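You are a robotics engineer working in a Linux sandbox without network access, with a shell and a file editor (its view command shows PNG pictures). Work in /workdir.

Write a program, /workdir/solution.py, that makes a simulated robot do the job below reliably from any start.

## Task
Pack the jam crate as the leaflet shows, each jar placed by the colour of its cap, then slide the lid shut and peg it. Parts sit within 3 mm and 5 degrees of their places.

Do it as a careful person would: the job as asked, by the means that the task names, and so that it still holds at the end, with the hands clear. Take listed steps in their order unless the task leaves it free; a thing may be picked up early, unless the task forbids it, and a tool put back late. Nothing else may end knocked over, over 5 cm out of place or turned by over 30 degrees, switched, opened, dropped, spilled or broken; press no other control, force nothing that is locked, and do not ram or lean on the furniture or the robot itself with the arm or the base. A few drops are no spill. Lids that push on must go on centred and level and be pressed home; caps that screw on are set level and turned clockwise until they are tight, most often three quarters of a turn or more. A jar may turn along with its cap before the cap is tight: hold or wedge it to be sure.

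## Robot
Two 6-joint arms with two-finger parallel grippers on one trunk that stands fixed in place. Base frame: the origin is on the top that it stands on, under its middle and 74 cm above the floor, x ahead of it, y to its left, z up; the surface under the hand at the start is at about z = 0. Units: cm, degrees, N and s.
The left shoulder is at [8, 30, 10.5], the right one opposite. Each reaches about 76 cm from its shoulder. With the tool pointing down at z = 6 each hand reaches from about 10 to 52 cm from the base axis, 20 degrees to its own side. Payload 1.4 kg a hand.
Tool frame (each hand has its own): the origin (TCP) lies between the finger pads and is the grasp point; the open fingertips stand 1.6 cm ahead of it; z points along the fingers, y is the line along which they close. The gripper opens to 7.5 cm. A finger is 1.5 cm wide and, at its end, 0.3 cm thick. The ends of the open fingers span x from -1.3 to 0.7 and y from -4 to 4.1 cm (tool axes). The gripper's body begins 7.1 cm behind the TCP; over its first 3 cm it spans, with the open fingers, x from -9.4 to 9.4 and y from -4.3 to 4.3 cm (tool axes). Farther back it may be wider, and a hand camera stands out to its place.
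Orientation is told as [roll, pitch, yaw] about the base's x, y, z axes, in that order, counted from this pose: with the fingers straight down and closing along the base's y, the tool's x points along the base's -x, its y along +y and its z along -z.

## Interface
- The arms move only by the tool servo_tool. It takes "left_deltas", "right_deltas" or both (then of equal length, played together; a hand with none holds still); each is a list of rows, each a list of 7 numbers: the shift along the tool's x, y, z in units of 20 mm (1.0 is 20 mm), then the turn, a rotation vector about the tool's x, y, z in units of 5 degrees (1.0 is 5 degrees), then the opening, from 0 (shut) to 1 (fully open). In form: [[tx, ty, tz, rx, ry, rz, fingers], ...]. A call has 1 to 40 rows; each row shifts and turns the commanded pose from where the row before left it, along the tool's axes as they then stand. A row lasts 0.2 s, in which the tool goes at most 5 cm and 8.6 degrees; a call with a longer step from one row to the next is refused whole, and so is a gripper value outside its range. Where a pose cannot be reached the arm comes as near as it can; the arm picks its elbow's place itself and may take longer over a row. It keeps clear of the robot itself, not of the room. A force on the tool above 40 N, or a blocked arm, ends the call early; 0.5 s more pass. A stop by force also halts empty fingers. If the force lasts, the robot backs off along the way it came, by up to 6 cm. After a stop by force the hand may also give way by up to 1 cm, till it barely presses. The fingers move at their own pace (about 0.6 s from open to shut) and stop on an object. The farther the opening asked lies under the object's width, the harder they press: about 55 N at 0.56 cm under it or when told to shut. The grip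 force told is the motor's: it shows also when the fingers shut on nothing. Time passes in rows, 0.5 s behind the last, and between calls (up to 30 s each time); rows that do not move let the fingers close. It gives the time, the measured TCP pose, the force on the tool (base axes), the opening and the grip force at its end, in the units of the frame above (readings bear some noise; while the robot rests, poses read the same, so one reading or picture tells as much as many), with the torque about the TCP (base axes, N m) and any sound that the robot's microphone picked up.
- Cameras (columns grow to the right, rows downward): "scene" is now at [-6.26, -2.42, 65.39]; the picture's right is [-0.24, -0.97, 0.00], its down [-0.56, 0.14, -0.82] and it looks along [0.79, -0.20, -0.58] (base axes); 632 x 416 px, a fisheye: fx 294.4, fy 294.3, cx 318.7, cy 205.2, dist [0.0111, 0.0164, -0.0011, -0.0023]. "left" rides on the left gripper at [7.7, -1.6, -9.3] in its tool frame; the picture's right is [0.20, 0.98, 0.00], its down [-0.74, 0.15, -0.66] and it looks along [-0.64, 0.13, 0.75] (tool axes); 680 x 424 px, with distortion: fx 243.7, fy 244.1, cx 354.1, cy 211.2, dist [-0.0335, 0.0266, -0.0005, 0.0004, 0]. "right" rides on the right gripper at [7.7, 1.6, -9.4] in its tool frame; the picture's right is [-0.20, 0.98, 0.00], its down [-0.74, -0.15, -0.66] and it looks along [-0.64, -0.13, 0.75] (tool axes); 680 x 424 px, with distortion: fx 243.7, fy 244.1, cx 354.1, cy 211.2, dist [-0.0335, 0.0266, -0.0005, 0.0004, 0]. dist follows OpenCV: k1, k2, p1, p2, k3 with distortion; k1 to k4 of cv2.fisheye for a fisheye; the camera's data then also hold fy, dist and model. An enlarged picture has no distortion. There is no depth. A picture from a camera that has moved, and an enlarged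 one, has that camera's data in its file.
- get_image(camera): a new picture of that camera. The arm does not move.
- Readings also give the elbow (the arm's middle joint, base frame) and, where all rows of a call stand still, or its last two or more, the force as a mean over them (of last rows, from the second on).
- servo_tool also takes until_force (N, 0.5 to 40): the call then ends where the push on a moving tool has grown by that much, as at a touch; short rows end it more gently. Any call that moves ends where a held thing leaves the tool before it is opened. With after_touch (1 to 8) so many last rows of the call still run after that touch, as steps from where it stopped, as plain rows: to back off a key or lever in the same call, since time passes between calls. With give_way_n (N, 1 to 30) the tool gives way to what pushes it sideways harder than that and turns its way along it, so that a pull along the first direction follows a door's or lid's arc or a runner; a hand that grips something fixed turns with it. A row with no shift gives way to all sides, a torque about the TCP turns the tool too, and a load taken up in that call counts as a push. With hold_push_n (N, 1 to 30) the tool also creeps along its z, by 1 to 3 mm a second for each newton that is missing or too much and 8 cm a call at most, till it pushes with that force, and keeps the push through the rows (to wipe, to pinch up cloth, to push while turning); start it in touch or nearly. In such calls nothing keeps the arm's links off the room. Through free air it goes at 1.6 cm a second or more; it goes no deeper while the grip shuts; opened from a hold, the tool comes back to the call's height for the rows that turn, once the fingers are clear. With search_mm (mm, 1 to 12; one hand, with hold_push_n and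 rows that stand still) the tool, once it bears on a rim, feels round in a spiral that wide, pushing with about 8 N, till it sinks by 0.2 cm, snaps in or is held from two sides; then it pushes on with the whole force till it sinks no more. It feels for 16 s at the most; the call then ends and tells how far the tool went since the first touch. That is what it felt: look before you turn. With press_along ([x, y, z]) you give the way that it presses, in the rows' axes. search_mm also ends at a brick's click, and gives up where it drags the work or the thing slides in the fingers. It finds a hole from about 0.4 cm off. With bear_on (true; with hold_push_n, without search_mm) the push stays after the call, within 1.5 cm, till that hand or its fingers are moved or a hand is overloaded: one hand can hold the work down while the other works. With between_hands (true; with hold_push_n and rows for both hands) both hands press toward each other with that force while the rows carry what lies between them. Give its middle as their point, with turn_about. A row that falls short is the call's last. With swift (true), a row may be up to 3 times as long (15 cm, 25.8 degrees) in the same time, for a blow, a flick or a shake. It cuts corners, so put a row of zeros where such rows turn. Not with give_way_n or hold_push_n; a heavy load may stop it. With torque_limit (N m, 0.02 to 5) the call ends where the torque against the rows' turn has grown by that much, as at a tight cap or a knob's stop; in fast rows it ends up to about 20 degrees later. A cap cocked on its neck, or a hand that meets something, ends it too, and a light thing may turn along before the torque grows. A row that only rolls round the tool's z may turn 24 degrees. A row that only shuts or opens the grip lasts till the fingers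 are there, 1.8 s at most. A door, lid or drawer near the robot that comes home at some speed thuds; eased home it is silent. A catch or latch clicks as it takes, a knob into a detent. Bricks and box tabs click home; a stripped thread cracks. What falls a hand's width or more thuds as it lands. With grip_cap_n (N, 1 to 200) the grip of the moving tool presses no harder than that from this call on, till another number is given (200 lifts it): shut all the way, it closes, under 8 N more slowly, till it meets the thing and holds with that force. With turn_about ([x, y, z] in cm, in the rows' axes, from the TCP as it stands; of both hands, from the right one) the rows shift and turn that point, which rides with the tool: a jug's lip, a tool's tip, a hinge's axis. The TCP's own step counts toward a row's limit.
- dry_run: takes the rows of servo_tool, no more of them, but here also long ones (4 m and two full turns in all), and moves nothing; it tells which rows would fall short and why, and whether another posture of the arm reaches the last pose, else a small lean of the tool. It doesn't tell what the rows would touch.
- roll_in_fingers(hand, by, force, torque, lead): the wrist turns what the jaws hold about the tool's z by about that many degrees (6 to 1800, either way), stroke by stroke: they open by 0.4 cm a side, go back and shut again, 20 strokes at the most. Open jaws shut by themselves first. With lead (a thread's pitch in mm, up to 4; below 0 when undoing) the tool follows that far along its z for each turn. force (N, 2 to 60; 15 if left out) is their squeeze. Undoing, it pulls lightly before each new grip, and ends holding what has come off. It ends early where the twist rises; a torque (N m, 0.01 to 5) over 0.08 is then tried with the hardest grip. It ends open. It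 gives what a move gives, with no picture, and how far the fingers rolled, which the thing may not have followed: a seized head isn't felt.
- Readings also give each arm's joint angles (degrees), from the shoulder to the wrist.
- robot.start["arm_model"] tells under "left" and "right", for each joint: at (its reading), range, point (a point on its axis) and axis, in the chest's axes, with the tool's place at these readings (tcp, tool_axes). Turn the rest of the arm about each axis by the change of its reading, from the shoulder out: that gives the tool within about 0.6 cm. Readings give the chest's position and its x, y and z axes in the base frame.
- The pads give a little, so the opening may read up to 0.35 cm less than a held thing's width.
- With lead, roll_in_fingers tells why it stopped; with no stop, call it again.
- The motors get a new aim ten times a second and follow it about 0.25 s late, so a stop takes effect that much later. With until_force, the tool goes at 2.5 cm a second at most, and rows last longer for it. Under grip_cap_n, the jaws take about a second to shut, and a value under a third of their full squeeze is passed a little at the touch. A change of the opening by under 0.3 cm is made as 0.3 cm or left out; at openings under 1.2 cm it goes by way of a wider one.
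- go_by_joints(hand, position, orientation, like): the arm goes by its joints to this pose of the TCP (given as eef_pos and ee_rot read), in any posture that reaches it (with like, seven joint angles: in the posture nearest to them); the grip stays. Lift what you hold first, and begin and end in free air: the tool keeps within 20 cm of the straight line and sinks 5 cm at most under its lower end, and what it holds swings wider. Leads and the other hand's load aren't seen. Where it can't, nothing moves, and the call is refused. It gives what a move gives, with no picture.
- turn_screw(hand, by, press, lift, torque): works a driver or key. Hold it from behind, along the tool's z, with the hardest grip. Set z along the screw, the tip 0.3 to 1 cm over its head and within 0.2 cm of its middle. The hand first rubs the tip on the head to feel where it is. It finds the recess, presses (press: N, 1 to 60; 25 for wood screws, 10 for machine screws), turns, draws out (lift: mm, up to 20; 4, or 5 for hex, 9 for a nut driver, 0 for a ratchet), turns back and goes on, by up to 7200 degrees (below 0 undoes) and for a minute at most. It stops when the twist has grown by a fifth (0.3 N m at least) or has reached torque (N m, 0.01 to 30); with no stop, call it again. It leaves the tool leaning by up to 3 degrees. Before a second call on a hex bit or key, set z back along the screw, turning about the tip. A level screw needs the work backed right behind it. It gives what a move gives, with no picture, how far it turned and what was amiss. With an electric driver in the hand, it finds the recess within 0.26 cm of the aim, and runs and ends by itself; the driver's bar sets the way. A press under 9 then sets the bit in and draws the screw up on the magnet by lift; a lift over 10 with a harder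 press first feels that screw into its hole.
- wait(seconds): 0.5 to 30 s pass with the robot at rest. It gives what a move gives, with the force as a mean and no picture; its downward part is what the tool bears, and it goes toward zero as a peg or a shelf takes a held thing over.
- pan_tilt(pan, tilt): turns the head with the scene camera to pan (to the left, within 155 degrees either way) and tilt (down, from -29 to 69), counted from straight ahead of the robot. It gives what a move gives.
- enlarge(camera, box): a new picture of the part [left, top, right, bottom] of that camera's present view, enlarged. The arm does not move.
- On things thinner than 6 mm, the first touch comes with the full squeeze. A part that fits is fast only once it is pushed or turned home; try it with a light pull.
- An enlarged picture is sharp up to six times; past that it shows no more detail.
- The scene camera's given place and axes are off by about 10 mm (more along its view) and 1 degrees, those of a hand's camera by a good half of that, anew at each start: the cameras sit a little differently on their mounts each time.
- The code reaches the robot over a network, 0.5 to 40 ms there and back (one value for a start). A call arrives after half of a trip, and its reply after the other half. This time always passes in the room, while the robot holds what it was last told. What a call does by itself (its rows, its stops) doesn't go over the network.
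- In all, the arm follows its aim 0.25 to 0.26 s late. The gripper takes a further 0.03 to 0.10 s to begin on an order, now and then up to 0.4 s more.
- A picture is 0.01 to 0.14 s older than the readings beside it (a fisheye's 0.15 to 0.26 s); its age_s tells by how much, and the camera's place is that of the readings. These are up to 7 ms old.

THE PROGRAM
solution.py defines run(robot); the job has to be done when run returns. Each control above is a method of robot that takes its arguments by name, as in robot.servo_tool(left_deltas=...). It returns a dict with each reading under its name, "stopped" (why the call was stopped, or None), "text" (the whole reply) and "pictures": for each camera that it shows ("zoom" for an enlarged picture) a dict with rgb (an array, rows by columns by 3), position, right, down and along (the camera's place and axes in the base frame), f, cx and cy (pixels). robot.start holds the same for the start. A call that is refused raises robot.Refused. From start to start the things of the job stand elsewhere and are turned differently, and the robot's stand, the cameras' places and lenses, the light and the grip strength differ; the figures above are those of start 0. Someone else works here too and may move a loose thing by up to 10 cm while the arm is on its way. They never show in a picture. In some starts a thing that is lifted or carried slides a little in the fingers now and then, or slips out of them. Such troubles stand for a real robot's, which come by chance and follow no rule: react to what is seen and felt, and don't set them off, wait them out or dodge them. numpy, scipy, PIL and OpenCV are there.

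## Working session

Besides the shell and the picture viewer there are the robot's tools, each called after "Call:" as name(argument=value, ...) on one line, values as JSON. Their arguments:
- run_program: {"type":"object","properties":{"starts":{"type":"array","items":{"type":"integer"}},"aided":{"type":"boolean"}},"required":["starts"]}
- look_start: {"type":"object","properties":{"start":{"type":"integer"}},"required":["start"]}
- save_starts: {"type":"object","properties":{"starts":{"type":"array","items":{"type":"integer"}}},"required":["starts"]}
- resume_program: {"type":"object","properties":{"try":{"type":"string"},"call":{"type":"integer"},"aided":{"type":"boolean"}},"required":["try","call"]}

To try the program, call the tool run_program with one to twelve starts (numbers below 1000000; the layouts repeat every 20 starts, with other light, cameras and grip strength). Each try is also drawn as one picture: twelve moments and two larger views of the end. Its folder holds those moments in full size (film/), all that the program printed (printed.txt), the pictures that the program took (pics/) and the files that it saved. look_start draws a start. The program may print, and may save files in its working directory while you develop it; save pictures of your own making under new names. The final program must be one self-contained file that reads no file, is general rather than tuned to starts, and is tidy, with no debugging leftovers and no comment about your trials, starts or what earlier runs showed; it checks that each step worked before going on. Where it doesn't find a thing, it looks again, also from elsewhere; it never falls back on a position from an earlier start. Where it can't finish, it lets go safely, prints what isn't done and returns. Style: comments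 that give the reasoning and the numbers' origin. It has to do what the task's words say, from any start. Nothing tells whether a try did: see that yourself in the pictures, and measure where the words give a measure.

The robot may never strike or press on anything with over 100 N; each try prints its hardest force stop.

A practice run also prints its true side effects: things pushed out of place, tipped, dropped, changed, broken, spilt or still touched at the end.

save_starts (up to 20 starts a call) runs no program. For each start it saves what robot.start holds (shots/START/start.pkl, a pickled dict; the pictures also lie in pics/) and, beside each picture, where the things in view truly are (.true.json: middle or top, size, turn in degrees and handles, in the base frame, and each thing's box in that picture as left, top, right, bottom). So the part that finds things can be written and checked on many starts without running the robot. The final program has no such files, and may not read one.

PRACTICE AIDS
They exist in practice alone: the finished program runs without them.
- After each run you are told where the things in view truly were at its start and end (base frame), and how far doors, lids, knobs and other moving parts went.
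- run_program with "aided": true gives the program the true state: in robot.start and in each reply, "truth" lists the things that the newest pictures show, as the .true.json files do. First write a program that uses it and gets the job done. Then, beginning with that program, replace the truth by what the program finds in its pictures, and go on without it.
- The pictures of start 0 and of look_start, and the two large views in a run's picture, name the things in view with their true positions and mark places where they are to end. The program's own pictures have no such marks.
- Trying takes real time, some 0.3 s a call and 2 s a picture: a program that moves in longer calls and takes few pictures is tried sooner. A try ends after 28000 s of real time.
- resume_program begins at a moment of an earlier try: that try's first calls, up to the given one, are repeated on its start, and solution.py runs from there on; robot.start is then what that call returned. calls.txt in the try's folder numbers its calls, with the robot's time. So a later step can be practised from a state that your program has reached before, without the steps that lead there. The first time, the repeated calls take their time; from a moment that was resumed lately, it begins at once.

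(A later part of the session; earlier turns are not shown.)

```bash
cd /workdir && ls && wc -l src/*.py && cat build.sh
```

```text
F.pkl
F2.pkl
__pycache__
bm.pkl
bm0.py
bm1.py
bmt.pkl
build.sh
col.py
debug.py
dev.py
dimfit.py
dims.py
dims2.py
dims3.py
dv.py
e1.py
e2.py
e3.py
e4.py
e5.py
e6.py
ed.py
est.py
est1.py
ev.sh
exp_base.py
exp_base2.py
f1.py
f2.py
fits.pkl
g.pkl
g2.pkl
geo1.py
geo10.py
geo11.py
geo2.py
geo3.py
geo4.py
geo5.py
geo6.py
geo7.py
geo8.py
geo9.py
hue.pkl
hue.py
hue2.py
ir.py
js2.py
jst.py
k1.py
kin.py
lg.sh
lj0.py
m.png
m0.png
m12.png
m16.png
m2.png
m4.png
m8.png
mock.py
mont.py
mv.py
old
ov_347.jpg
ov_348.jpg
ov_354.jpg
ov_355.jpg
ov_361.jpg
ov_362.jpg
ov_366.jpg
ov_371.jpg
ov_373.jpg
ov_387.jpg
ov_413.jpg
ovs.py
pg1.py
pg2.py
pics
pl.py
pm.py
rall.sh
rck.py
replay.py
rp.py
rs.sh
runs
rv.sh
rx.sh
scen.py
scen.txt
sh.py
shots
sk.py
sol018.py
solution.py
src
src_019
src_022
src_024
src_025
src_026
src_036
src_037
src_061
src_073
start0
states.txt
states2.txt
t1.py
t2.py
t3.py
tl.py
tr.py
truth.txt
viz.py
x1.py
    59 src/a_geom.py
   274 src/b_vision.py
    70 src/c_kin.py
   142 src/d_shapes.py
   157 src/e_belief.py
   208 src/f_arm.py
    92 src/g_find.py
   448 src/h_job.py
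   409 src/i_steps.py
   140 src/j_run.py
  1999 total
#!/bin/bash
cd /workdir; if [ "$1" = final ]; then cat src/*.py > solution.py; else cat src/*.py debug.py > solution.py; fi
```

```bash
cd /workdir && cat src/a_geom.py src/b_vision.py src/c_kin.py
```

```text
from itertools import product

import cv2
import numpy as np
from scipy.spatial import ConvexHull
from scipy.spatial.transform import Rotation

# ---------------------------------------------------------------- poses
# A pose is a 4 x 4 matrix; lengths are in cm and angles in degrees throughout.


def pose(position=(0, 0, 0), rotation=None):
    T = np.eye(4)
    T[:3, 3] = position
    if rotation is not None:
        T[:3, :3] = rotation
    return T


def turn(vector):
    """The rotation matrix of a rotation vector."""
    return cv2.Rodrigues(np.radians(np.asarray(vector, float)))[0]


def turn_of(rotation):
    return np.degrees(Rotation.from_matrix(rotation[:3, :3]).as_rotvec())


def nudge(six):
    """The pose of a shift (first three numbers) and a rotation vector (last three)."""
    return pose(six[:3], turn(six[3:6]))


def six_of(T):
    return np.r_[T[:3, 3], turn_of(T)]


def flat(x, y, z=0.0, yaw=0.0):
    return pose((x, y, z), turn((0, 0, yaw)))


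def inverse(T):
    return pose(-T[:3, :3].T @ T[:3, 3], T[:3, :3].T)


def carry(T, points):
    return np.asarray(points, float) @ T[:3, :3].T + T[:3, 3]


def yaw_of(T):
    return float(np.degrees(np.arctan2(T[1, 0], T[0, 0])))


def wrap(angle, period=360.0):
    return (angle + period / 2) % period - period / 2


def length(vector):
    return float(np.linalg.norm(vector))


# ---------------------------------------------------------------- pictures and edge fitting

# Strengths of edges, as the change of log brightness per px; the faintest is twice the cameras' averaged grain.
FAINT_EDGE, CLEAR_EDGE = 0.012, 0.05


class Picture:
    """One picture with its lens and the camera's pose as the robot tells it."""

    def __init__(self, data):
        self.rgb = np.ascontiguousarray(data["rgb"][:, :, :3])
        axes = np.array([data["right"], data["down"], data["along"]], float).T
        self.told = pose(data["position"], Rotation.from_matrix(axes).as_matrix())
        self.focus = np.array([data["f"], data.get("fy", data["f"])], float)
        self.centre = np.array([data["cx"], data["cy"]], float)
        self.fisheye = data.get("model") == "fisheye"
        self.dist = np.r_[np.array(data.get("dist", []), float), np.zeros(5)][:5]
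        self.size = np.array(self.rgb.shape[1::-1])
        # Logarithms make an edge in the shade count as much as one in the light.
        self.tone = np.log(cv2.GaussianBlur(self.rgb.astype(np.float32), (0, 0), 0.7) + 20.0)
        self.distances = None

    def pixels(self, points):
        """Where points, given in the camera's axes, show."""
        z = np.maximum(points[..., 2], 1e-3)
        x, y = points[..., 0] / z, points[..., 1] / z
        r2 = x * x + y * y
        k = self.dist
        if self.fisheye:
            r = np.sqrt(r2) + 1e-9
            a = np.arctan(r)
            gain = a * (1 + k[0] * a**2 + k[1] * a**4 + k[2] * a**6 + k[3] * a**8) / r
            bent = np.stack([x * gain, y * gain], -1)
        else:
            near = np.minimum(r2, 4.0)
            gain = 1 + k[0] * near + k[1] * near**2 + k[4] * near**3
            bent = np.stack([x * gain + 2 * k[2] * x * y + k[3] * (r2 + 2 * x * x),
                             y * gain + 2 * k[3] * x * y + k[2] * (r2 + 2 * y * y)], -1)
        return bent * self.focus + self.centre

    def rays(self, pixels):
        lens = np.array([[self.focus[0], 0, self.centre[0]], [0, self.focus[1], self.centre[1]], [0, 0, 1]])
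        pixels = np.asarray(pixels, float).reshape(-1, 1, 2)
        if self.fisheye:
            plain = cv2.fisheye.undistortPoints(pixels, lens, self.dist[:4])
        else:
            plain = cv2.undistortPoints(pixels, lens, self.dist)
        return np.c_[plain.reshape(-1, 2), np.ones(len(pixels))]

    def shows(self, pixels, margin=3):
        return np.all((pixels > margin) & (pixels < self.size - 1 - margin), axis=-1)

    def sample(self, pixels, layer=None):
        layer = self.tone if layer is None else layer
        grid = pixels.astype(np.float32).reshape(pixels.shape[0], -1, 2)
        values = cv2.remap(layer, grid, None, cv2.INTER_LINEAR, borderMode=cv2.BORDER_REPLICATE)
        return values.reshape(pixels.shape[:-1] + layer.shape[2:])


def hull(corners):
    """A convex solid as the planes of its faces: rows [normal, offset], below 0 inside."""
    return np.unique(ConvexHull(np.asarray(corners, float)).equations.round(5), axis=0)


class Shape:
    """A rigid thing: lines that show as edges, and convex solids that hide what lies behind them.

    drums are upright cylinders (radius, foot, top) about the z axis, whose flanks show as edges too.
    """

    def __init__(self, lines, solids=(), drums=()):
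        self.lines = [np.array(line, float) for line in lines]
        self.solids = [np.array(corners, float) for corners in solids]
        self.drums = list(drums)
        faces = [hull(corners) for corners in self.solids]
        most = max([len(f) for f in faces], default=1)
        self.faces = np.array([np.resize(f, (most, 4)) for f in faces]).reshape(-1, most, 4)
        self.corners = np.vstack(self.solids)
        self.dots = self.dotted(self.lines)

    @staticmethod
    def dotted(lines):
        """Points 0.4 mm apart along the lines, with their directions and the number of their line."""
        dots = []
        for number, line in enumerate(lines):
            for a, b in zip(line, line[1:]):
                count = max(1, int(length(b - a) / 0.04))
                points = a + np.outer((np.arange(count) + 0.5) / count, b - a)
                dots.append(np.c_[points, np.tile([*(b - a) / length(b - a), number], (count, 1))])
        return np.vstack(dots) if dots else np.zeros((0, 7))

    def flanks(self, eye):
        lines = []
        for radius, foot, top in self.drums:
            if length(eye[:2]) > 1.05 * radius:
                for sign in (1, -1):
                    angle = np.arctan2(eye[1], eye[0]) + sign * np.arccos(radius / length(eye[:2]))
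                    lines.append(np.array([(radius * np.cos(angle), radius * np.sin(angle), z) for z in (foot, top)]))
        return self.dotted(lines) + [0, 0, 0, 0, 0, 0, len(self.lines)]

    def hides(self, eye, points, margin):
        """Which points lie behind the solids, grown by margin, as seen from eye."""
        if len(self.faces) == 0 or len(points) == 0:
            return np.zeros(len(points), bool)
        room = margin - self.faces[..., 3] - self.faces[..., :3] @ eye
        rate = np.tensordot(points - eye, self.faces[..., :3], (1, 2)) + 1e-12
        meet = room / rate
        enter, leave = np.where(rate < 0, meet, -np.inf).max(-1), np.where(rate > 0, meet, np.inf).min(-1)
        return ((enter < leave) & (enter < 1) & (leave > 0)).any(1)

    def gap_to(self, points):
        """About how far the nearest of some points is from the solids; below 0 if it is inside."""
        return float((np.tensordot(points, self.faces[..., :3], (1, 2)) + self.faces[..., 3]).max(-1).min())

    def samples(self, picture, T, spacing, screens=()):
        """Points about spacing px apart on the edges that show, with their directions and line numbers.

        screens are other things that may stand in front, as (shape, pose in the camera, margin).
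        """
        eye = inverse(T)[:3, 3]
        dots = np.vstack([self.dots, self.flanks(eye)])
        seen = carry(T, dots[:, :3])
        pixels = picture.pixels(seen)
        step = np.linalg.norm(np.diff(pixels, axis=0, prepend=pixels[:1]), axis=1)
        step[np.diff(dots[:, 6], prepend=-1) != 0] = 0
        cell = np.cumsum(np.minimum(step, spacing)) // spacing
        keep = (np.diff(cell, prepend=0) > 0) & (seen[:, 2] > 1.5) & picture.shows(pixels)
        keep[keep] = ~self.hides(eye, dots[keep, :3], -0.02)
        for shape, S, margin in screens:
            back = inverse(S)
            keep[keep] = ~shape.hides(back[:3, 3], carry(back, seen[keep]), margin)
        return dots[keep, :3], dots[keep, 3:6], dots[keep, 6].astype(int)


def outline(picture, T, points, directions):
    """The pixels of edge points and the edges' unit normals there."""
    pixels = picture.pixels(carry(T, points))
    along = picture.pixels(carry(T, points + 0.02 * directions)) - pixels
    along /= np.linalg.norm(along, axis=-1, keepdims=True) + 1e-9
    return pixels, np.stack([-along[..., 1], along[..., 0]], -1)


def crossings(picture, pixels, normals, reach):
    """The edges met within reach px along each normal: their offsets and strengths (0 where none)."""
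    steps = np.arange(-np.ceil(reach) - 2, np.ceil(reach) + 2.1, 0.5)
    along = np.stack([normals[:, 1], -normals[:, 0]], -1)
    line = pixels[:, None] + steps[None, :, None] * normals[:, None]
    # Five lines side by side average out the grain and weaken edges that run another way.
    # Blur mixes light, so an edge lies where the light changes most; that goes with the square of a pixel's value.
    light = sum(np.exp(2 * picture.sample(line + side * along[:, None])) for side in (-3, -1.5, 0, 1.5, 3))
    rise = light[:, 2:] - light[:, :-2]
    slope = np.sqrt((rise**2).mean(-1))
    strength = np.sqrt(((rise / light[:, 1:-1]) ** 2).mean(-1))[:, 1:-1] / 2
    before, here, after = slope[:, :-2], slope[:, 1:-1], slope[:, 2:]
    peak = (here > before) & (here >= after) & (strength > FAINT_EDGE) & picture.shows(line[:, 2:-2], 1)
    offsets = steps[2:-2] + 0.25 * (before - after) / np.minimum(before - 2 * here + after, -1e-9) * peak
    return offsets, strength * peak


class Sight:
    """One shape in one picture; place(x) gives its pose in the camera for the unknowns x."""

    def __init__(self, picture, shape, place, screens=None, spacing=5.0):
        self.picture, self.shape, self.place, self.spacing = picture, shape, place, spacing
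        self.screens = screens or (lambda x: ())

    def samples(self, x, spacing=None):
        return self.shape.samples(self.picture, self.place(x), spacing or self.spacing, self.screens(x))


def refine(sight, x, spread):
    """Pull a shape's edges onto the picture's, within ever fewer px. spread is the covariance of x about zero.

    Returns x, its covariance, the share of its edge points that found an edge and how many there were.
    """
    picture, prior = sight.picture, np.linalg.inv(spread)
    for reach in (7, 5, 3, 2):
        points, directions, number = sight.samples(x)
        if len(points) == 0:
            return x, spread, (0.0, 0)
        pixels, normals = outline(picture, sight.place(x), points, directions)
        slopes = np.stack([((picture.pixels(carry(sight.place(x + 1e-3 * e), points)) - pixels) * normals).sum(1) / 1e-3
                           for e in np.eye(len(x))], 1)
        offsets, strengths = crossings(picture, pixels, normals, reach)
        # The points of one edge share its error (bevel, shadow), so long edges are weighted down.
        weight = 1 / np.sqrt(1 + np.bincount(number)[number] / 4)
        move, rows = np.zeros(len(x)), np.arange(len(points))
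        for width in (0.6 * reach, 0.45 * reach, 0.35 * reach, 0.35 * reach):
            misses = (offsets - (slopes @ move)[:, None]) / width
            likings = np.minimum(strengths / CLEAR_EDGE, 1.5) * np.exp(-0.5 * misses**2)
            liking, offset = likings.max(1), offsets[rows, likings.argmax(1)]
            trust = weight * np.minimum(liking, 1) / max(0.5, 0.5 * width) ** 2
            stiffness = prior + slopes.T @ (slopes * trust[:, None])
            move = np.linalg.solve(stiffness, slopes.T @ (trust * offset) - prior @ x)
        x = x + move
    return x, np.linalg.inv(stiffness), (float(np.minimum(2 * liking, 1).mean()), len(points))


def edge_distances(picture):
    """For each of 12 edge directions, how many px it is to the nearest such edge."""
    if picture.distances is None:
        dx = cv2.Sobel(picture.tone, cv2.CV_32F, 1, 0, scale=1 / 8)
        dy = cv2.Sobel(picture.tone, cv2.CV_32F, 0, 1, scale=1 / 8)
        strongest = (dx * dx + dy * dy).argmax(-1)[..., None]
        dx, dy = (cv2.GaussianBlur(np.take_along_axis(d, strongest, -1)[..., 0], (0, 0), 0.7) for d in (dx, dy))
        lines = cv2.Canny((dx * 2000).astype(np.int16), (dy * 2000).astype(np.int16),
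                          2000 * 1.3 * FAINT_EDGE, 2000 * 2.5 * FAINT_EDGE, L2gradient=True) > 0
        angle = np.degrees(np.arctan2(dy, dx))
        picture.distances = np.stack([
            cv2.distanceTransform((~(lines & (np.abs(wrap(angle - 15 * k, 180)) < 14))).astype(np.uint8),
                                  cv2.DIST_L2, 3) for k in range(12)])
    return picture.distances


def nearness(picture, points, normals, width):
    """How well edge points (camera axes, guesses by points) lie on edges of their direction, from 0 to 1."""
    way = np.round(np.degrees(np.arctan2(normals[:, 1], normals[:, 0])) / 15).astype(int) % 12
    pixels = picture.pixels(points)
    at = np.clip(pixels + 0.5, 0, picture.size - 1).astype(int)
    near = 1 / (1 + (edge_distances(picture)[way, at[..., 1], at[..., 0]] / width) ** 2)
    return np.where(picture.shows(pixels), near, 0.3).mean(-1)


def sift(sight, spread, centre, random):
    """The five best of many random guesses round a centre, and by how many px such guesses scatter."""
    picture, root = sight.picture, np.linalg.cholesky(spread)
    points, directions, _ = sight.samples(centre, 6)
    if len(points) < 8:
        return [], 0.0
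    thin = slice(None, None, 1 + len(points) // 130)
    points, directions = points[thin], directions[thin]
    # The pose is linear enough in the unknowns to shift the points by their slopes.
    middle = carry(sight.place(centre), points)
    slopes = np.stack([(carry(sight.place(centre + 1e-2 * e), points) - middle) / 1e-2 for e in root.T])
    base, normals = outline(picture, sight.place(centre), points, directions)
    wobble = np.sqrt(sum((((picture.pixels(middle + 0.1 * s) - base) * normals).sum(1) / 0.1) ** 2 for s in slopes))
    wobble = max(float(np.median(wobble)), 2.0)

    def scores(guesses, width):
        oddness = ((guesses + np.linalg.solve(root, centre)) ** 2).sum(1)
        return nearness(picture, middle + np.tensordot(guesses, slopes, 1), normals, width) - 0.002 * oddness

    guesses = 1.2 * random.standard_normal((3000, len(centre)))
    guesses = guesses[np.argsort(-scores(guesses, max(wobble / 3, 2.0)))[:60]]
    for stride in (0.5, 0.4, 0.3, 0.22, 0.16, 0.12, 0.09, 0.06, 0.04):
        steps = random.standard_normal((len(guesses), 40, len(centre))) * random.uniform(0.2, 1, (len(guesses), 40, 1))
        offspring = guesses[:, None] + stride * steps
        offspring[:, 0] = guesses
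        marks = scores(offspring.reshape(-1, len(centre)), max(0.6 * stride * wobble, 1.5)).reshape(len(guesses), -1)
        guesses = offspring[np.arange(len(guesses)), marks.argmax(1)]
        guesses = guesses[np.argsort(-marks.max(1))[:int(0.78 * len(guesses))]]
    return list(centre + guesses[:5] @ root.T), wobble


def search(sight, spread):
    """Find a shape whose place is known only roughly: refine the likeliest guesses and take the best.

    Where it may be far off, a part of its outline can pass for the whole; so the sifting is repeated from there.
    """
    random = np.random.default_rng(0)
    best = np.zeros(len(spread))
    expected, results = max(len(sight.samples(best)[0]), 1), []
    for _ in range(5):
        guesses, wobble = sift(sight, spread, best, random)
        for guess in [best, *guesses]:
            x, covariance, (share, count) = refine(sight, guess, spread)
            merit = share * min(1, count / (0.6 * expected)) - 0.002 * x @ np.linalg.solve(spread, x)
            results.append((merit, x, covariance, share, count))
        _, best, covariance, share, count = max(results, key=lambda result: result[0])
        if wobble < 12:
            break
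    return best, covariance, (share, count)


# ---------------------------------------------------------------- arm geometry

DOWN = np.diag([-1.0, 1.0, -1.0])  # the tool's axes when it points straight down


def tool_pose(position, heading=0.0, lean=0.0):
    """The tool pointing down, turned by heading, its fingers swung forward (away from its camera) by lean."""
    return pose(position, turn((0, 0, heading)) @ turn((0, -lean, 0)) @ DOWN)


class Chain:
    """One arm's joints, from robot.start["arm_model"]."""

    def __init__(self, start, side):
        model = start["arm_model"][side]
        self.real = [i for i, axis in enumerate(model["axis"]) if length(axis) > 0.5]
        chest = pose(start["chest position"], np.array(start["chest axes"], float).T)
        self.rest = np.array(model["at"], float)[self.real]
        self.limits = np.array(model["range"], float)[self.real]
        self.points = carry(chest, np.array(model["point"])[self.real])
        axes = np.array(model["axis"], float)[self.real] @ chest[:3, :3].T
        self.axes = axes / np.linalg.norm(axes, axis=1, keepdims=True)
        self.tool = chest @ pose(model["tcp"], Rotation.from_matrix(np.array(model["tool_axes"]).T).as_matrix())
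        self.foot = self.points[0, :2]

    def forward(self, angles):
        """The tool's pose, and each joint's axis and a point on it."""
        T, axes, points = np.eye(4), [], []
        for axis, point, change in zip(self.axes, self.points, angles - self.rest):
            axes.append(T[:3, :3] @ axis)
            points.append(carry(T, point))
            rotation = turn(axis * change)
            T = T @ pose(point - rotation @ point, rotation)
        return T @ self.tool, np.array(axes), np.array(points)

    def levers(self, angles, point):
        """Each joint's lever, in units of 10 cm, for a weight at this point of the tool."""
        T, axes, points = self.forward(angles)
        reach = carry(T, point) - points
        return (axes[:, 1] * reach[:, 0] - axes[:, 0] * reach[:, 1]) / 10

    def solve(self, T, guess=None):
        """Joint angles for a pose, or None. A turn of one degree counts like 0.3 cm."""
        angles = (self.rest if guess is None else guess).copy()
        for _ in range(80):
            now, axes, points = self.forward(angles)
            miss = np.r_[T[:3, 3] - now[:3, 3], 0.3 * turn_of(T @ inverse(now))]
            if length(miss) < 1e-3:
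                return angles
            slopes = np.vstack([np.radians(np.cross(axes, now[:3, 3] - points).T), 0.3 * axes.T])
            step = np.linalg.solve(slopes.T @ slopes + 1e-5 * np.eye(6), slopes.T @ miss)
            angles += step * min(1, 20 / np.abs(step).max())
        return None

    def seed(self, T):
        """A first guess at the joint angles for a pose with the tool about down."""
        bearing = self.bearing(T[:3, 3])
        heading = np.degrees(np.arctan2(T[1, 1], T[0, 1])) - 90
        mirror = np.sign(self.axes[0, 2])
        return np.array([mirror * bearing, *self.rest[1:5], mirror * wrap(bearing - heading)])

    def room(self, angles):
        """Degrees left to the nearest joint limit."""
        return float(np.minimum(angles - self.limits[:, 0], self.limits[:, 1] - angles).min())

    def bearing(self, point):
        """The direction from the arm's foot to a point."""
        return float(np.degrees(np.arctan2(point[1] - self.foot[1], point[0] - self.foot[0])))
```

```bash
cd /workdir && cat src/d_shapes.py src/e_belief.py
```

```text
# ---------------------------------------------------------------- the things' shapes
# The sizes are measured on the parts. Each thing's origin is the middle of its foot.


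def block(x0, x1, y0, y1, z0, z1):
    return [(x, y, z) for x in (x0, x1) for y in (y0, y1) for z in (z0, z1)]


def sides(corners):
    return list(zip(corners, corners[1:] + corners[:1]))


def rectangle(x0, x1, y0, y1, z):
    return [(x0, y0, z), (x1, y0, z), (x1, y1, z), (x0, y1, z)]


def block_edges(x0, x1, y0, y1, z0, z1):
    foot, top = rectangle(x0, x1, y0, y1, z0), rectangle(x0, x1, y0, y1, z1)
    return sides(foot) + sides(top) + list(zip(foot, top))


def ring(radius, z, x=0.0, count=32):
    return [(x + radius * np.cos(a), radius * np.sin(a), z) for a in np.linspace(0, 2 * np.pi, count + 1)]


def drum(radius, foot, top):
    return ring(radius, foot, count=12) + ring(radius, top, count=12)


# The crate's +x end is the open one: its wall stops at the sill, under the lips that form the lid's groove.
CRATE_X, CRATE_Y, RIM = 10.5, 7.05, 8.97
INNER_X, INNER_Y, FLOOR = 9.1, 6.06, 0.6
SILL, LIP = 7.83, 8.45
GUIDE_TOP = 5.0
PEG_X = 9.8
CELL_X, CELL_Y, NOTCH_X = 6.1, 3.05, 3.05
DIVIDER_TALL, DIVIDER_THICK = 5.2, 0.3
LID_X, LID_Y, LID_THICK, LID_HOLE_X = 9.75, 6.4, 0.5, 9.05
HANDLE = (0.33, 5.27, -0.76, 0.76, LID_THICK, 2.25)
JAR_RADIUS, JAR_TALL, CAP_RADIUS, CAP_FOOT = 2.7, 6.8, 2.5, 5.6
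PEG_TALL, PEG_RADIUS, HEAD_RADIUS, HEAD_FOOT = 3.7, 0.4, 0.8, 1.95
TRAY_FLOOR = 0.4


def crate_shape():
    X, Y, x, y = CRATE_X, CRATE_Y, INNER_X, INNER_Y
    lines = sides(rectangle(-X, X, -Y, Y, 0)) + sides(rectangle(-x, x, -y, y, FLOOR)) + [ring(0.45, SILL, PEG_X)]
    lines += [((-X, -Y, RIM), (-X, Y, RIM)), ((-x, -y, RIM), (-x, y, RIM)),
              ((X, -y, SILL), (X, y, SILL)), ((x, -y, SILL), (x, y, SILL))]
    for s in (1, -1):
        lines += [((-X, s * Y, RIM), (X, s * Y, RIM)), ((-x, s * y, RIM), (X, s * y, RIM)),
                  ((X, s * y, RIM), (X, s * Y, RIM)), ((-x, s * y, LIP), (X, s * y, LIP)),
                  ((-x, s * y, SILL), (x, s * y, SILL))]
        lines += [((end * X, s * Y, 0), (end * X, s * Y, RIM)) for end in (1, -1)]
        lines += [((end * x, s * y, FLOOR), (end * x, s * y, SILL)) for end in (1, -1)]
    return Shape(lines, [block(-X, X, -Y, Y, 0, FLOOR), block(-X, X, y, Y, 0, RIM), block(-X, X, -Y, -y, 0, RIM),
                         block(-X, -x, -Y, Y, 0, RIM), block(x, X, -Y, Y, 0, SILL)])


def divider_shape(half, cuts, cut_foot, cut_top):
    """A plate in the x-z plane with cuts 0.4 wide, whose mouths flare to 1.0."""
    t, tall, lines = DIVIDER_THICK / 2, DIVIDER_TALL, []
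    for y in (t, -t):
        for z in (0, tall):
            open_here = cuts if z in (cut_foot, cut_top) else ()
            stops = [0.35 - half] + [x + s for x in open_here for s in (-0.5, 0.5)] + [half - 0.35]
            lines += [((a, y, z), (b, y, z)) for a, b in zip(stops[::2], stops[1::2])]
        lines += [((x, y, 0.35), (x, y, tall - 0.35)) for x in (half, -half)]
        lines += [((x + s, y, cut_foot + 0.3), (x + s, y, cut_top - 0.3)) for x in cuts for s in (0.16, -0.16)]
    return Shape(lines, [block(-half, half, -t, t, 0, tall)])


def lid_shape():
    """The nose, at -x, is narrowed by 0.4 a side over 0.8."""
    def edge(z):
        return [(LID_X, LID_Y, z), (0.8 - LID_X, LID_Y, z), (-LID_X, LID_Y - 0.4, z),
                (-LID_X, 0.4 - LID_Y, z), (0.8 - LID_X, -LID_Y, z), (LID_X, -LID_Y, z)]
    return Shape(sides(edge(0)) + sides(edge(LID_THICK)) + block_edges(*HANDLE) + [ring(0.45, LID_THICK, LID_HOLE_X)],
                 [edge(0) + edge(LID_THICK), block(*HANDLE)])


def jar_shape():
    """Its edges are rounded, and they show about 0.3 mm wider than they are."""
    glass, cap, top = JAR_RADIUS + 0.03, CAP_RADIUS + 0.02, JAR_TALL - 0.16
    return Shape([ring(cap, top), ring(2.1, JAR_TALL), ring(cap, CAP_FOOT + 0.04), ring(glass, 0.35)],
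                 [drum(glass, 0.05, 4.8), drum(cap, 4.8, top)], [(glass, 0.35, 4.6), (cap, CAP_FOOT, top)])


def peg_shape():
    shaft, head = (PEG_RADIUS, 0, HEAD_FOOT), (HEAD_RADIUS, HEAD_FOOT, PEG_TALL - 0.33)
    return Shape([ring(HEAD_RADIUS, head[2]), ring(0.5, PEG_TALL), ring(HEAD_RADIUS, HEAD_FOOT), ring(PEG_RADIUS, 0)],
                 [drum(*shaft), drum(*head) + ring(0.5, PEG_TALL, count=12)], [shaft, head])


def finger_shape(gap):
    """Both fingers in the tool's frame: wedges, straight on the camera's side and flaring on the far one."""
    lines, solids = [], [block(-9.4, 2.0, -7, 7, -14, -7.1)]
    for s in (1, -1):
        far = [(x, s * (gap / 2 + 0.045 * (1.6 - z)), z)
               for x, z in ((-0.36, 1.6), (-1.49, 0.6), (-2.55, -0.6), (-3.77, -2.1), (-4.95, -3.5))]
        near = [(0.7 + 0.008 * (1.6 - z), s * (gap / 2 + thick), z)
                for thick, z in ((0.276, 1.6), (0.457, 0.6), (0.648, -0.6), (0.896, -1.5), (1.312, -2.5), (1.8, -3.7))]
        tip = (0.7, s * gap / 2, 1.6)
        lines += list(zip(far, far[1:])) + list(zip(near, near[1:])) + [(tip, far[0]), (tip, near[0])]
        root = [(x, s * (gap / 2 + y), -7.1) for x in (0.8, -8.5) for y in (0.2, 3.2)]
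        for part in (near[:4] + far[:4], near[3:] + far[3:] + root):
            solids.append(part + [(x, s * gap / 2, z) for x, _, z in part if x > 0] +
                          [(x, y + 0.25 * s, z) for x, y, z in part if x < 0])
    return Shape(lines, solids)


def hand_outline(gap):
    """Points 3 mm apart on the edges of the fingers and of the gripper's body, which is given 5 mm to spare."""
    return np.vstack([Shape.dotted(np.array(block_edges(-9.9, 9.9, -4.8, 4.8, -20, -6.6)))[::8, :3],
                      finger_shape(gap).dots[::8, :3], finger_shape(gap).corners])


def limb_shape(joints, radius):
    """An arm, roughly, as far as it hides things: a bar from each of these points to the next."""
    cube = np.array(block(*[-radius, radius] * 3)) * 0.7
    ball = np.vstack([cube, np.eye(3) * radius, -np.eye(3) * radius])
    return Shape([], [np.vstack([a + ball, b + ball]) for a, b in zip(joints, joints[1:])])


def tray_shape(x, y, tall):
    """The straight parts of a tray's rim; its corners are rounded over 2 cm."""
    lines = []
    z = tall - 0.1
    for inset in (0, 0.4):
        lines += [((2 - x, s * (y - inset), z), (x - 2, s * (y - inset), z)) for s in (1, -1)]
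        lines += [((s * (x - inset), 2 - y, z), (s * (x - inset), y - 2, z)) for s in (1, -1)]
    return Shape(lines, [block(-x, x, -y, y, 0, TRAY_FLOOR), block(-x, x, y - 0.4, y, 0, tall - 0.1),
                         block(-x, x, -y, 0.4 - y, 0, tall - 0.1), block(x - 0.4, x, -y, y, 0, tall - 0.1),
                         block(-x, 0.4 - x, -y, y, 0, tall - 0.1)])


def joined(pieces):
    """One shape from (shape, pose) pairs."""
    return Shape([carry(T, line) for shape, T in pieces for line in shape.lines],
                 [carry(T, solid) for shape, T in pieces for solid in shape.solids])


# ---------------------------------------------------------------- what the robot believes


def scatter(sigmas, pivot):
    """The covariance of a small shift and a small turn about a pivot."""
    lever = np.eye(6)
    lever[:3, 3:] = np.radians(np.cross(pivot, np.eye(3))).T
    return (lever * np.square(sigmas)) @ lever.T


class Belief:
    """One Kalman filter over all small errors: those of the cameras, of the arms and of the things' poses.

    The readings are some degrees off, so every picture also serves to calibrate the arm that took it.
    """

    def __init__(self):
        self.x, self.spread = np.zeros(0), np.zeros((0, 0))

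    def add(self, sigmas):
        part = len(self.x) + np.arange(len(sigmas))
        self.x, self.spread = np.pad(self.x, (0, len(part))), np.pad(self.spread, (0, len(part)))
        self.fade(part, 0.0, sigmas)
        return part

    def fade(self, part, keep, sigmas):
        """Forget all but the share keep of what is known about these unknowns."""
        self.x[part] *= keep
        self.spread[part] *= keep
        self.spread[:, part] *= keep
        self.spread[part, part] += (1 - keep**2) * np.square(sigmas)

    def slopes(self, function, parts):
        here = function(self.x)
        slopes = np.zeros((len(here), len(self.x)))
        for i in np.unique(parts):
            x = self.x.copy()
            x[i] += 0.01
            slopes[:, i] = (function(x) - here) / 0.01
        return slopes

    def learn(self, slopes, stiffness, pull):
        """Take in a measurement in information form, which may leave some directions unmeasured."""
        link = self.spread @ slopes.T
        gain = link @ np.linalg.inv(np.eye(len(pull)) + stiffness @ slopes @ link)
        self.x = self.x + gain @ pull
        self.spread = self.spread - gain @ stiffness @ link.T
        self.spread = (self.spread + self.spread.T) / 2

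    def assume(self, function, parts, sigmas):
        """Take in that function(x) is zero within sigmas."""
        stiffness = np.diag(1 / np.square(sigmas))
        self.learn(self.slopes(function, parts), stiffness, -stiffness @ function(self.x))


class Frame:
    """A pose that is known up to a small error and rides on a parent (None: on the table)."""

    def __init__(self, belief, parent=None, rest=None, sigmas=(0,) * 6):
        self.belief, self.parent, self.rest = belief, parent, rest
        self.own, self.pivot = belief.add(sigmas), np.zeros(3)

    @property
    def parts(self):
        return self.own if self.parent is None else np.r_[self.own, self.parent.parts]

    @property
    def known(self):
        return self.rest is not None and getattr(self.parent, "known", True)

    def pose(self, x=None):
        x = self.belief.x if x is None else x
        T = self.rest @ nudge(x[self.own])
        return T if self.parent is None else self.parent.pose(x) @ T

    def seen_from(self, other, x=None):
        return self.pose(x) if other is None else inverse(other.pose(x)) @ self.pose(x)

    def linked(self, other):
        """The pose as seen from the other frame, and how it changes with the unknowns."""
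        T = self.seen_from(other)
        back = inverse(T)
        parts = self.parts if other is None else np.r_[self.parts, other.parts]
        return T, self.belief.slopes(lambda x: six_of(back @ self.seen_from(other, x)), parts)

    def put(self, parent, T, sigmas):
        self.parent, self.rest = parent, T
        self.belief.fade(self.own, 0.0, sigmas)

    def loosen(self, sigmas):
        self.belief.spread[np.ix_(self.own, self.own)] += scatter(sigmas, self.pivot)

    def respin(self, angle):
        """Turn the frame of a symmetrical thing about its z."""
        spin = flat(0, 0, 0, angle)
        self.rebase(self.parent, self.seen_from(self.parent) @ spin,
                    np.kron(np.eye(2), spin[:3, :3].T) @ self.linked(self.parent)[1])

    def hang_on(self, parent):
        """Ride on another parent from now on, with all that is known so far."""
        self.rebase(parent, *self.linked(parent))

    def rebase(self, parent, rest, slopes):
        change = np.eye(len(self.belief.x))
        change[self.own] = slopes
        self.belief.spread = change @ self.belief.spread @ change.T
        self.belief.x[self.own] = 0
        self.parent, self.rest = parent, rest

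    def assume(self, other, miss, sigmas):
        """Take in that miss(pose as seen from other) is zero within sigmas."""
        parts = self.parts if other is None else np.r_[self.parts, other.parts]
        self.belief.assume(lambda x: np.array(miss(self.seen_from(other, x)), float), parts, sigmas)


class Thing(Frame):
    """A frame with a shape; roughness tells how many times less exact than usual that shape is."""

    def __init__(self, belief, name, shape, roughness=1.0):
        super().__init__(belief)
        self.name, self.shape, self.roughness = name, shape, roughness


# Bevels and shading shift the edges that a picture shows by about 0.3 mm, however sharp it is.
FIT_FLOOR = np.diag(np.square([0.03, 0.03, 0.03, 0.12, 0.12, 0.12]))


class Fit:
    """A thing's pose in one picture; accept() hands it to the belief.

    leeway (six sigmas) lets the thing have moved.
    share tells how much of its outline was found, oddness how far that was from what was believed.
    """

    def __init__(self, thing, camera, picture, screens, leeway):
        self.thing, self.leeway = thing, leeway
        T, self.slopes = thing.linked(camera)
        floor = FIT_FLOOR * thing.roughness**2
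        self.prior = self.slopes @ thing.belief.spread @ self.slopes.T + scatter(leeway, thing.pivot) + floor
        # An outline that shows half a pixel too wide makes a small thing seem nearer.
        eye = inverse(T)[:3, 3] - thing.shape.corners.mean(0)
        breadth = np.ptp(thing.shape.corners[:, :2], axis=0).max()
        blur = np.r_[eye, 0, 0, 0] * (0.03 + 0.5 * length(eye) / picture.focus[0]) / breadth
        self.floor = floor + np.outer(blur, blur)
        sight = Sight(picture, thing.shape, lambda x: T @ nudge(x), lambda x: screens)
        self.shift, self.spread, (self.share, self.count) = search(sight, self.prior)
        self.oddness = float(self.shift @ np.linalg.solve(self.prior, self.shift))
        self.pose, self.merit = T @ nudge(self.shift), self.share - 0.004 * self.oddness

    def accept(self):
        self.thing.loosen(self.leeway)
        sharp = np.linalg.inv(self.spread)
        stiffness = sharp - np.linalg.inv(self.prior)
        blunt = np.linalg.inv(np.eye(6) + stiffness @ self.floor)
        self.thing.belief.learn(self.slopes, blunt @ stiffness, blunt @ sharp @ self.shift)
```

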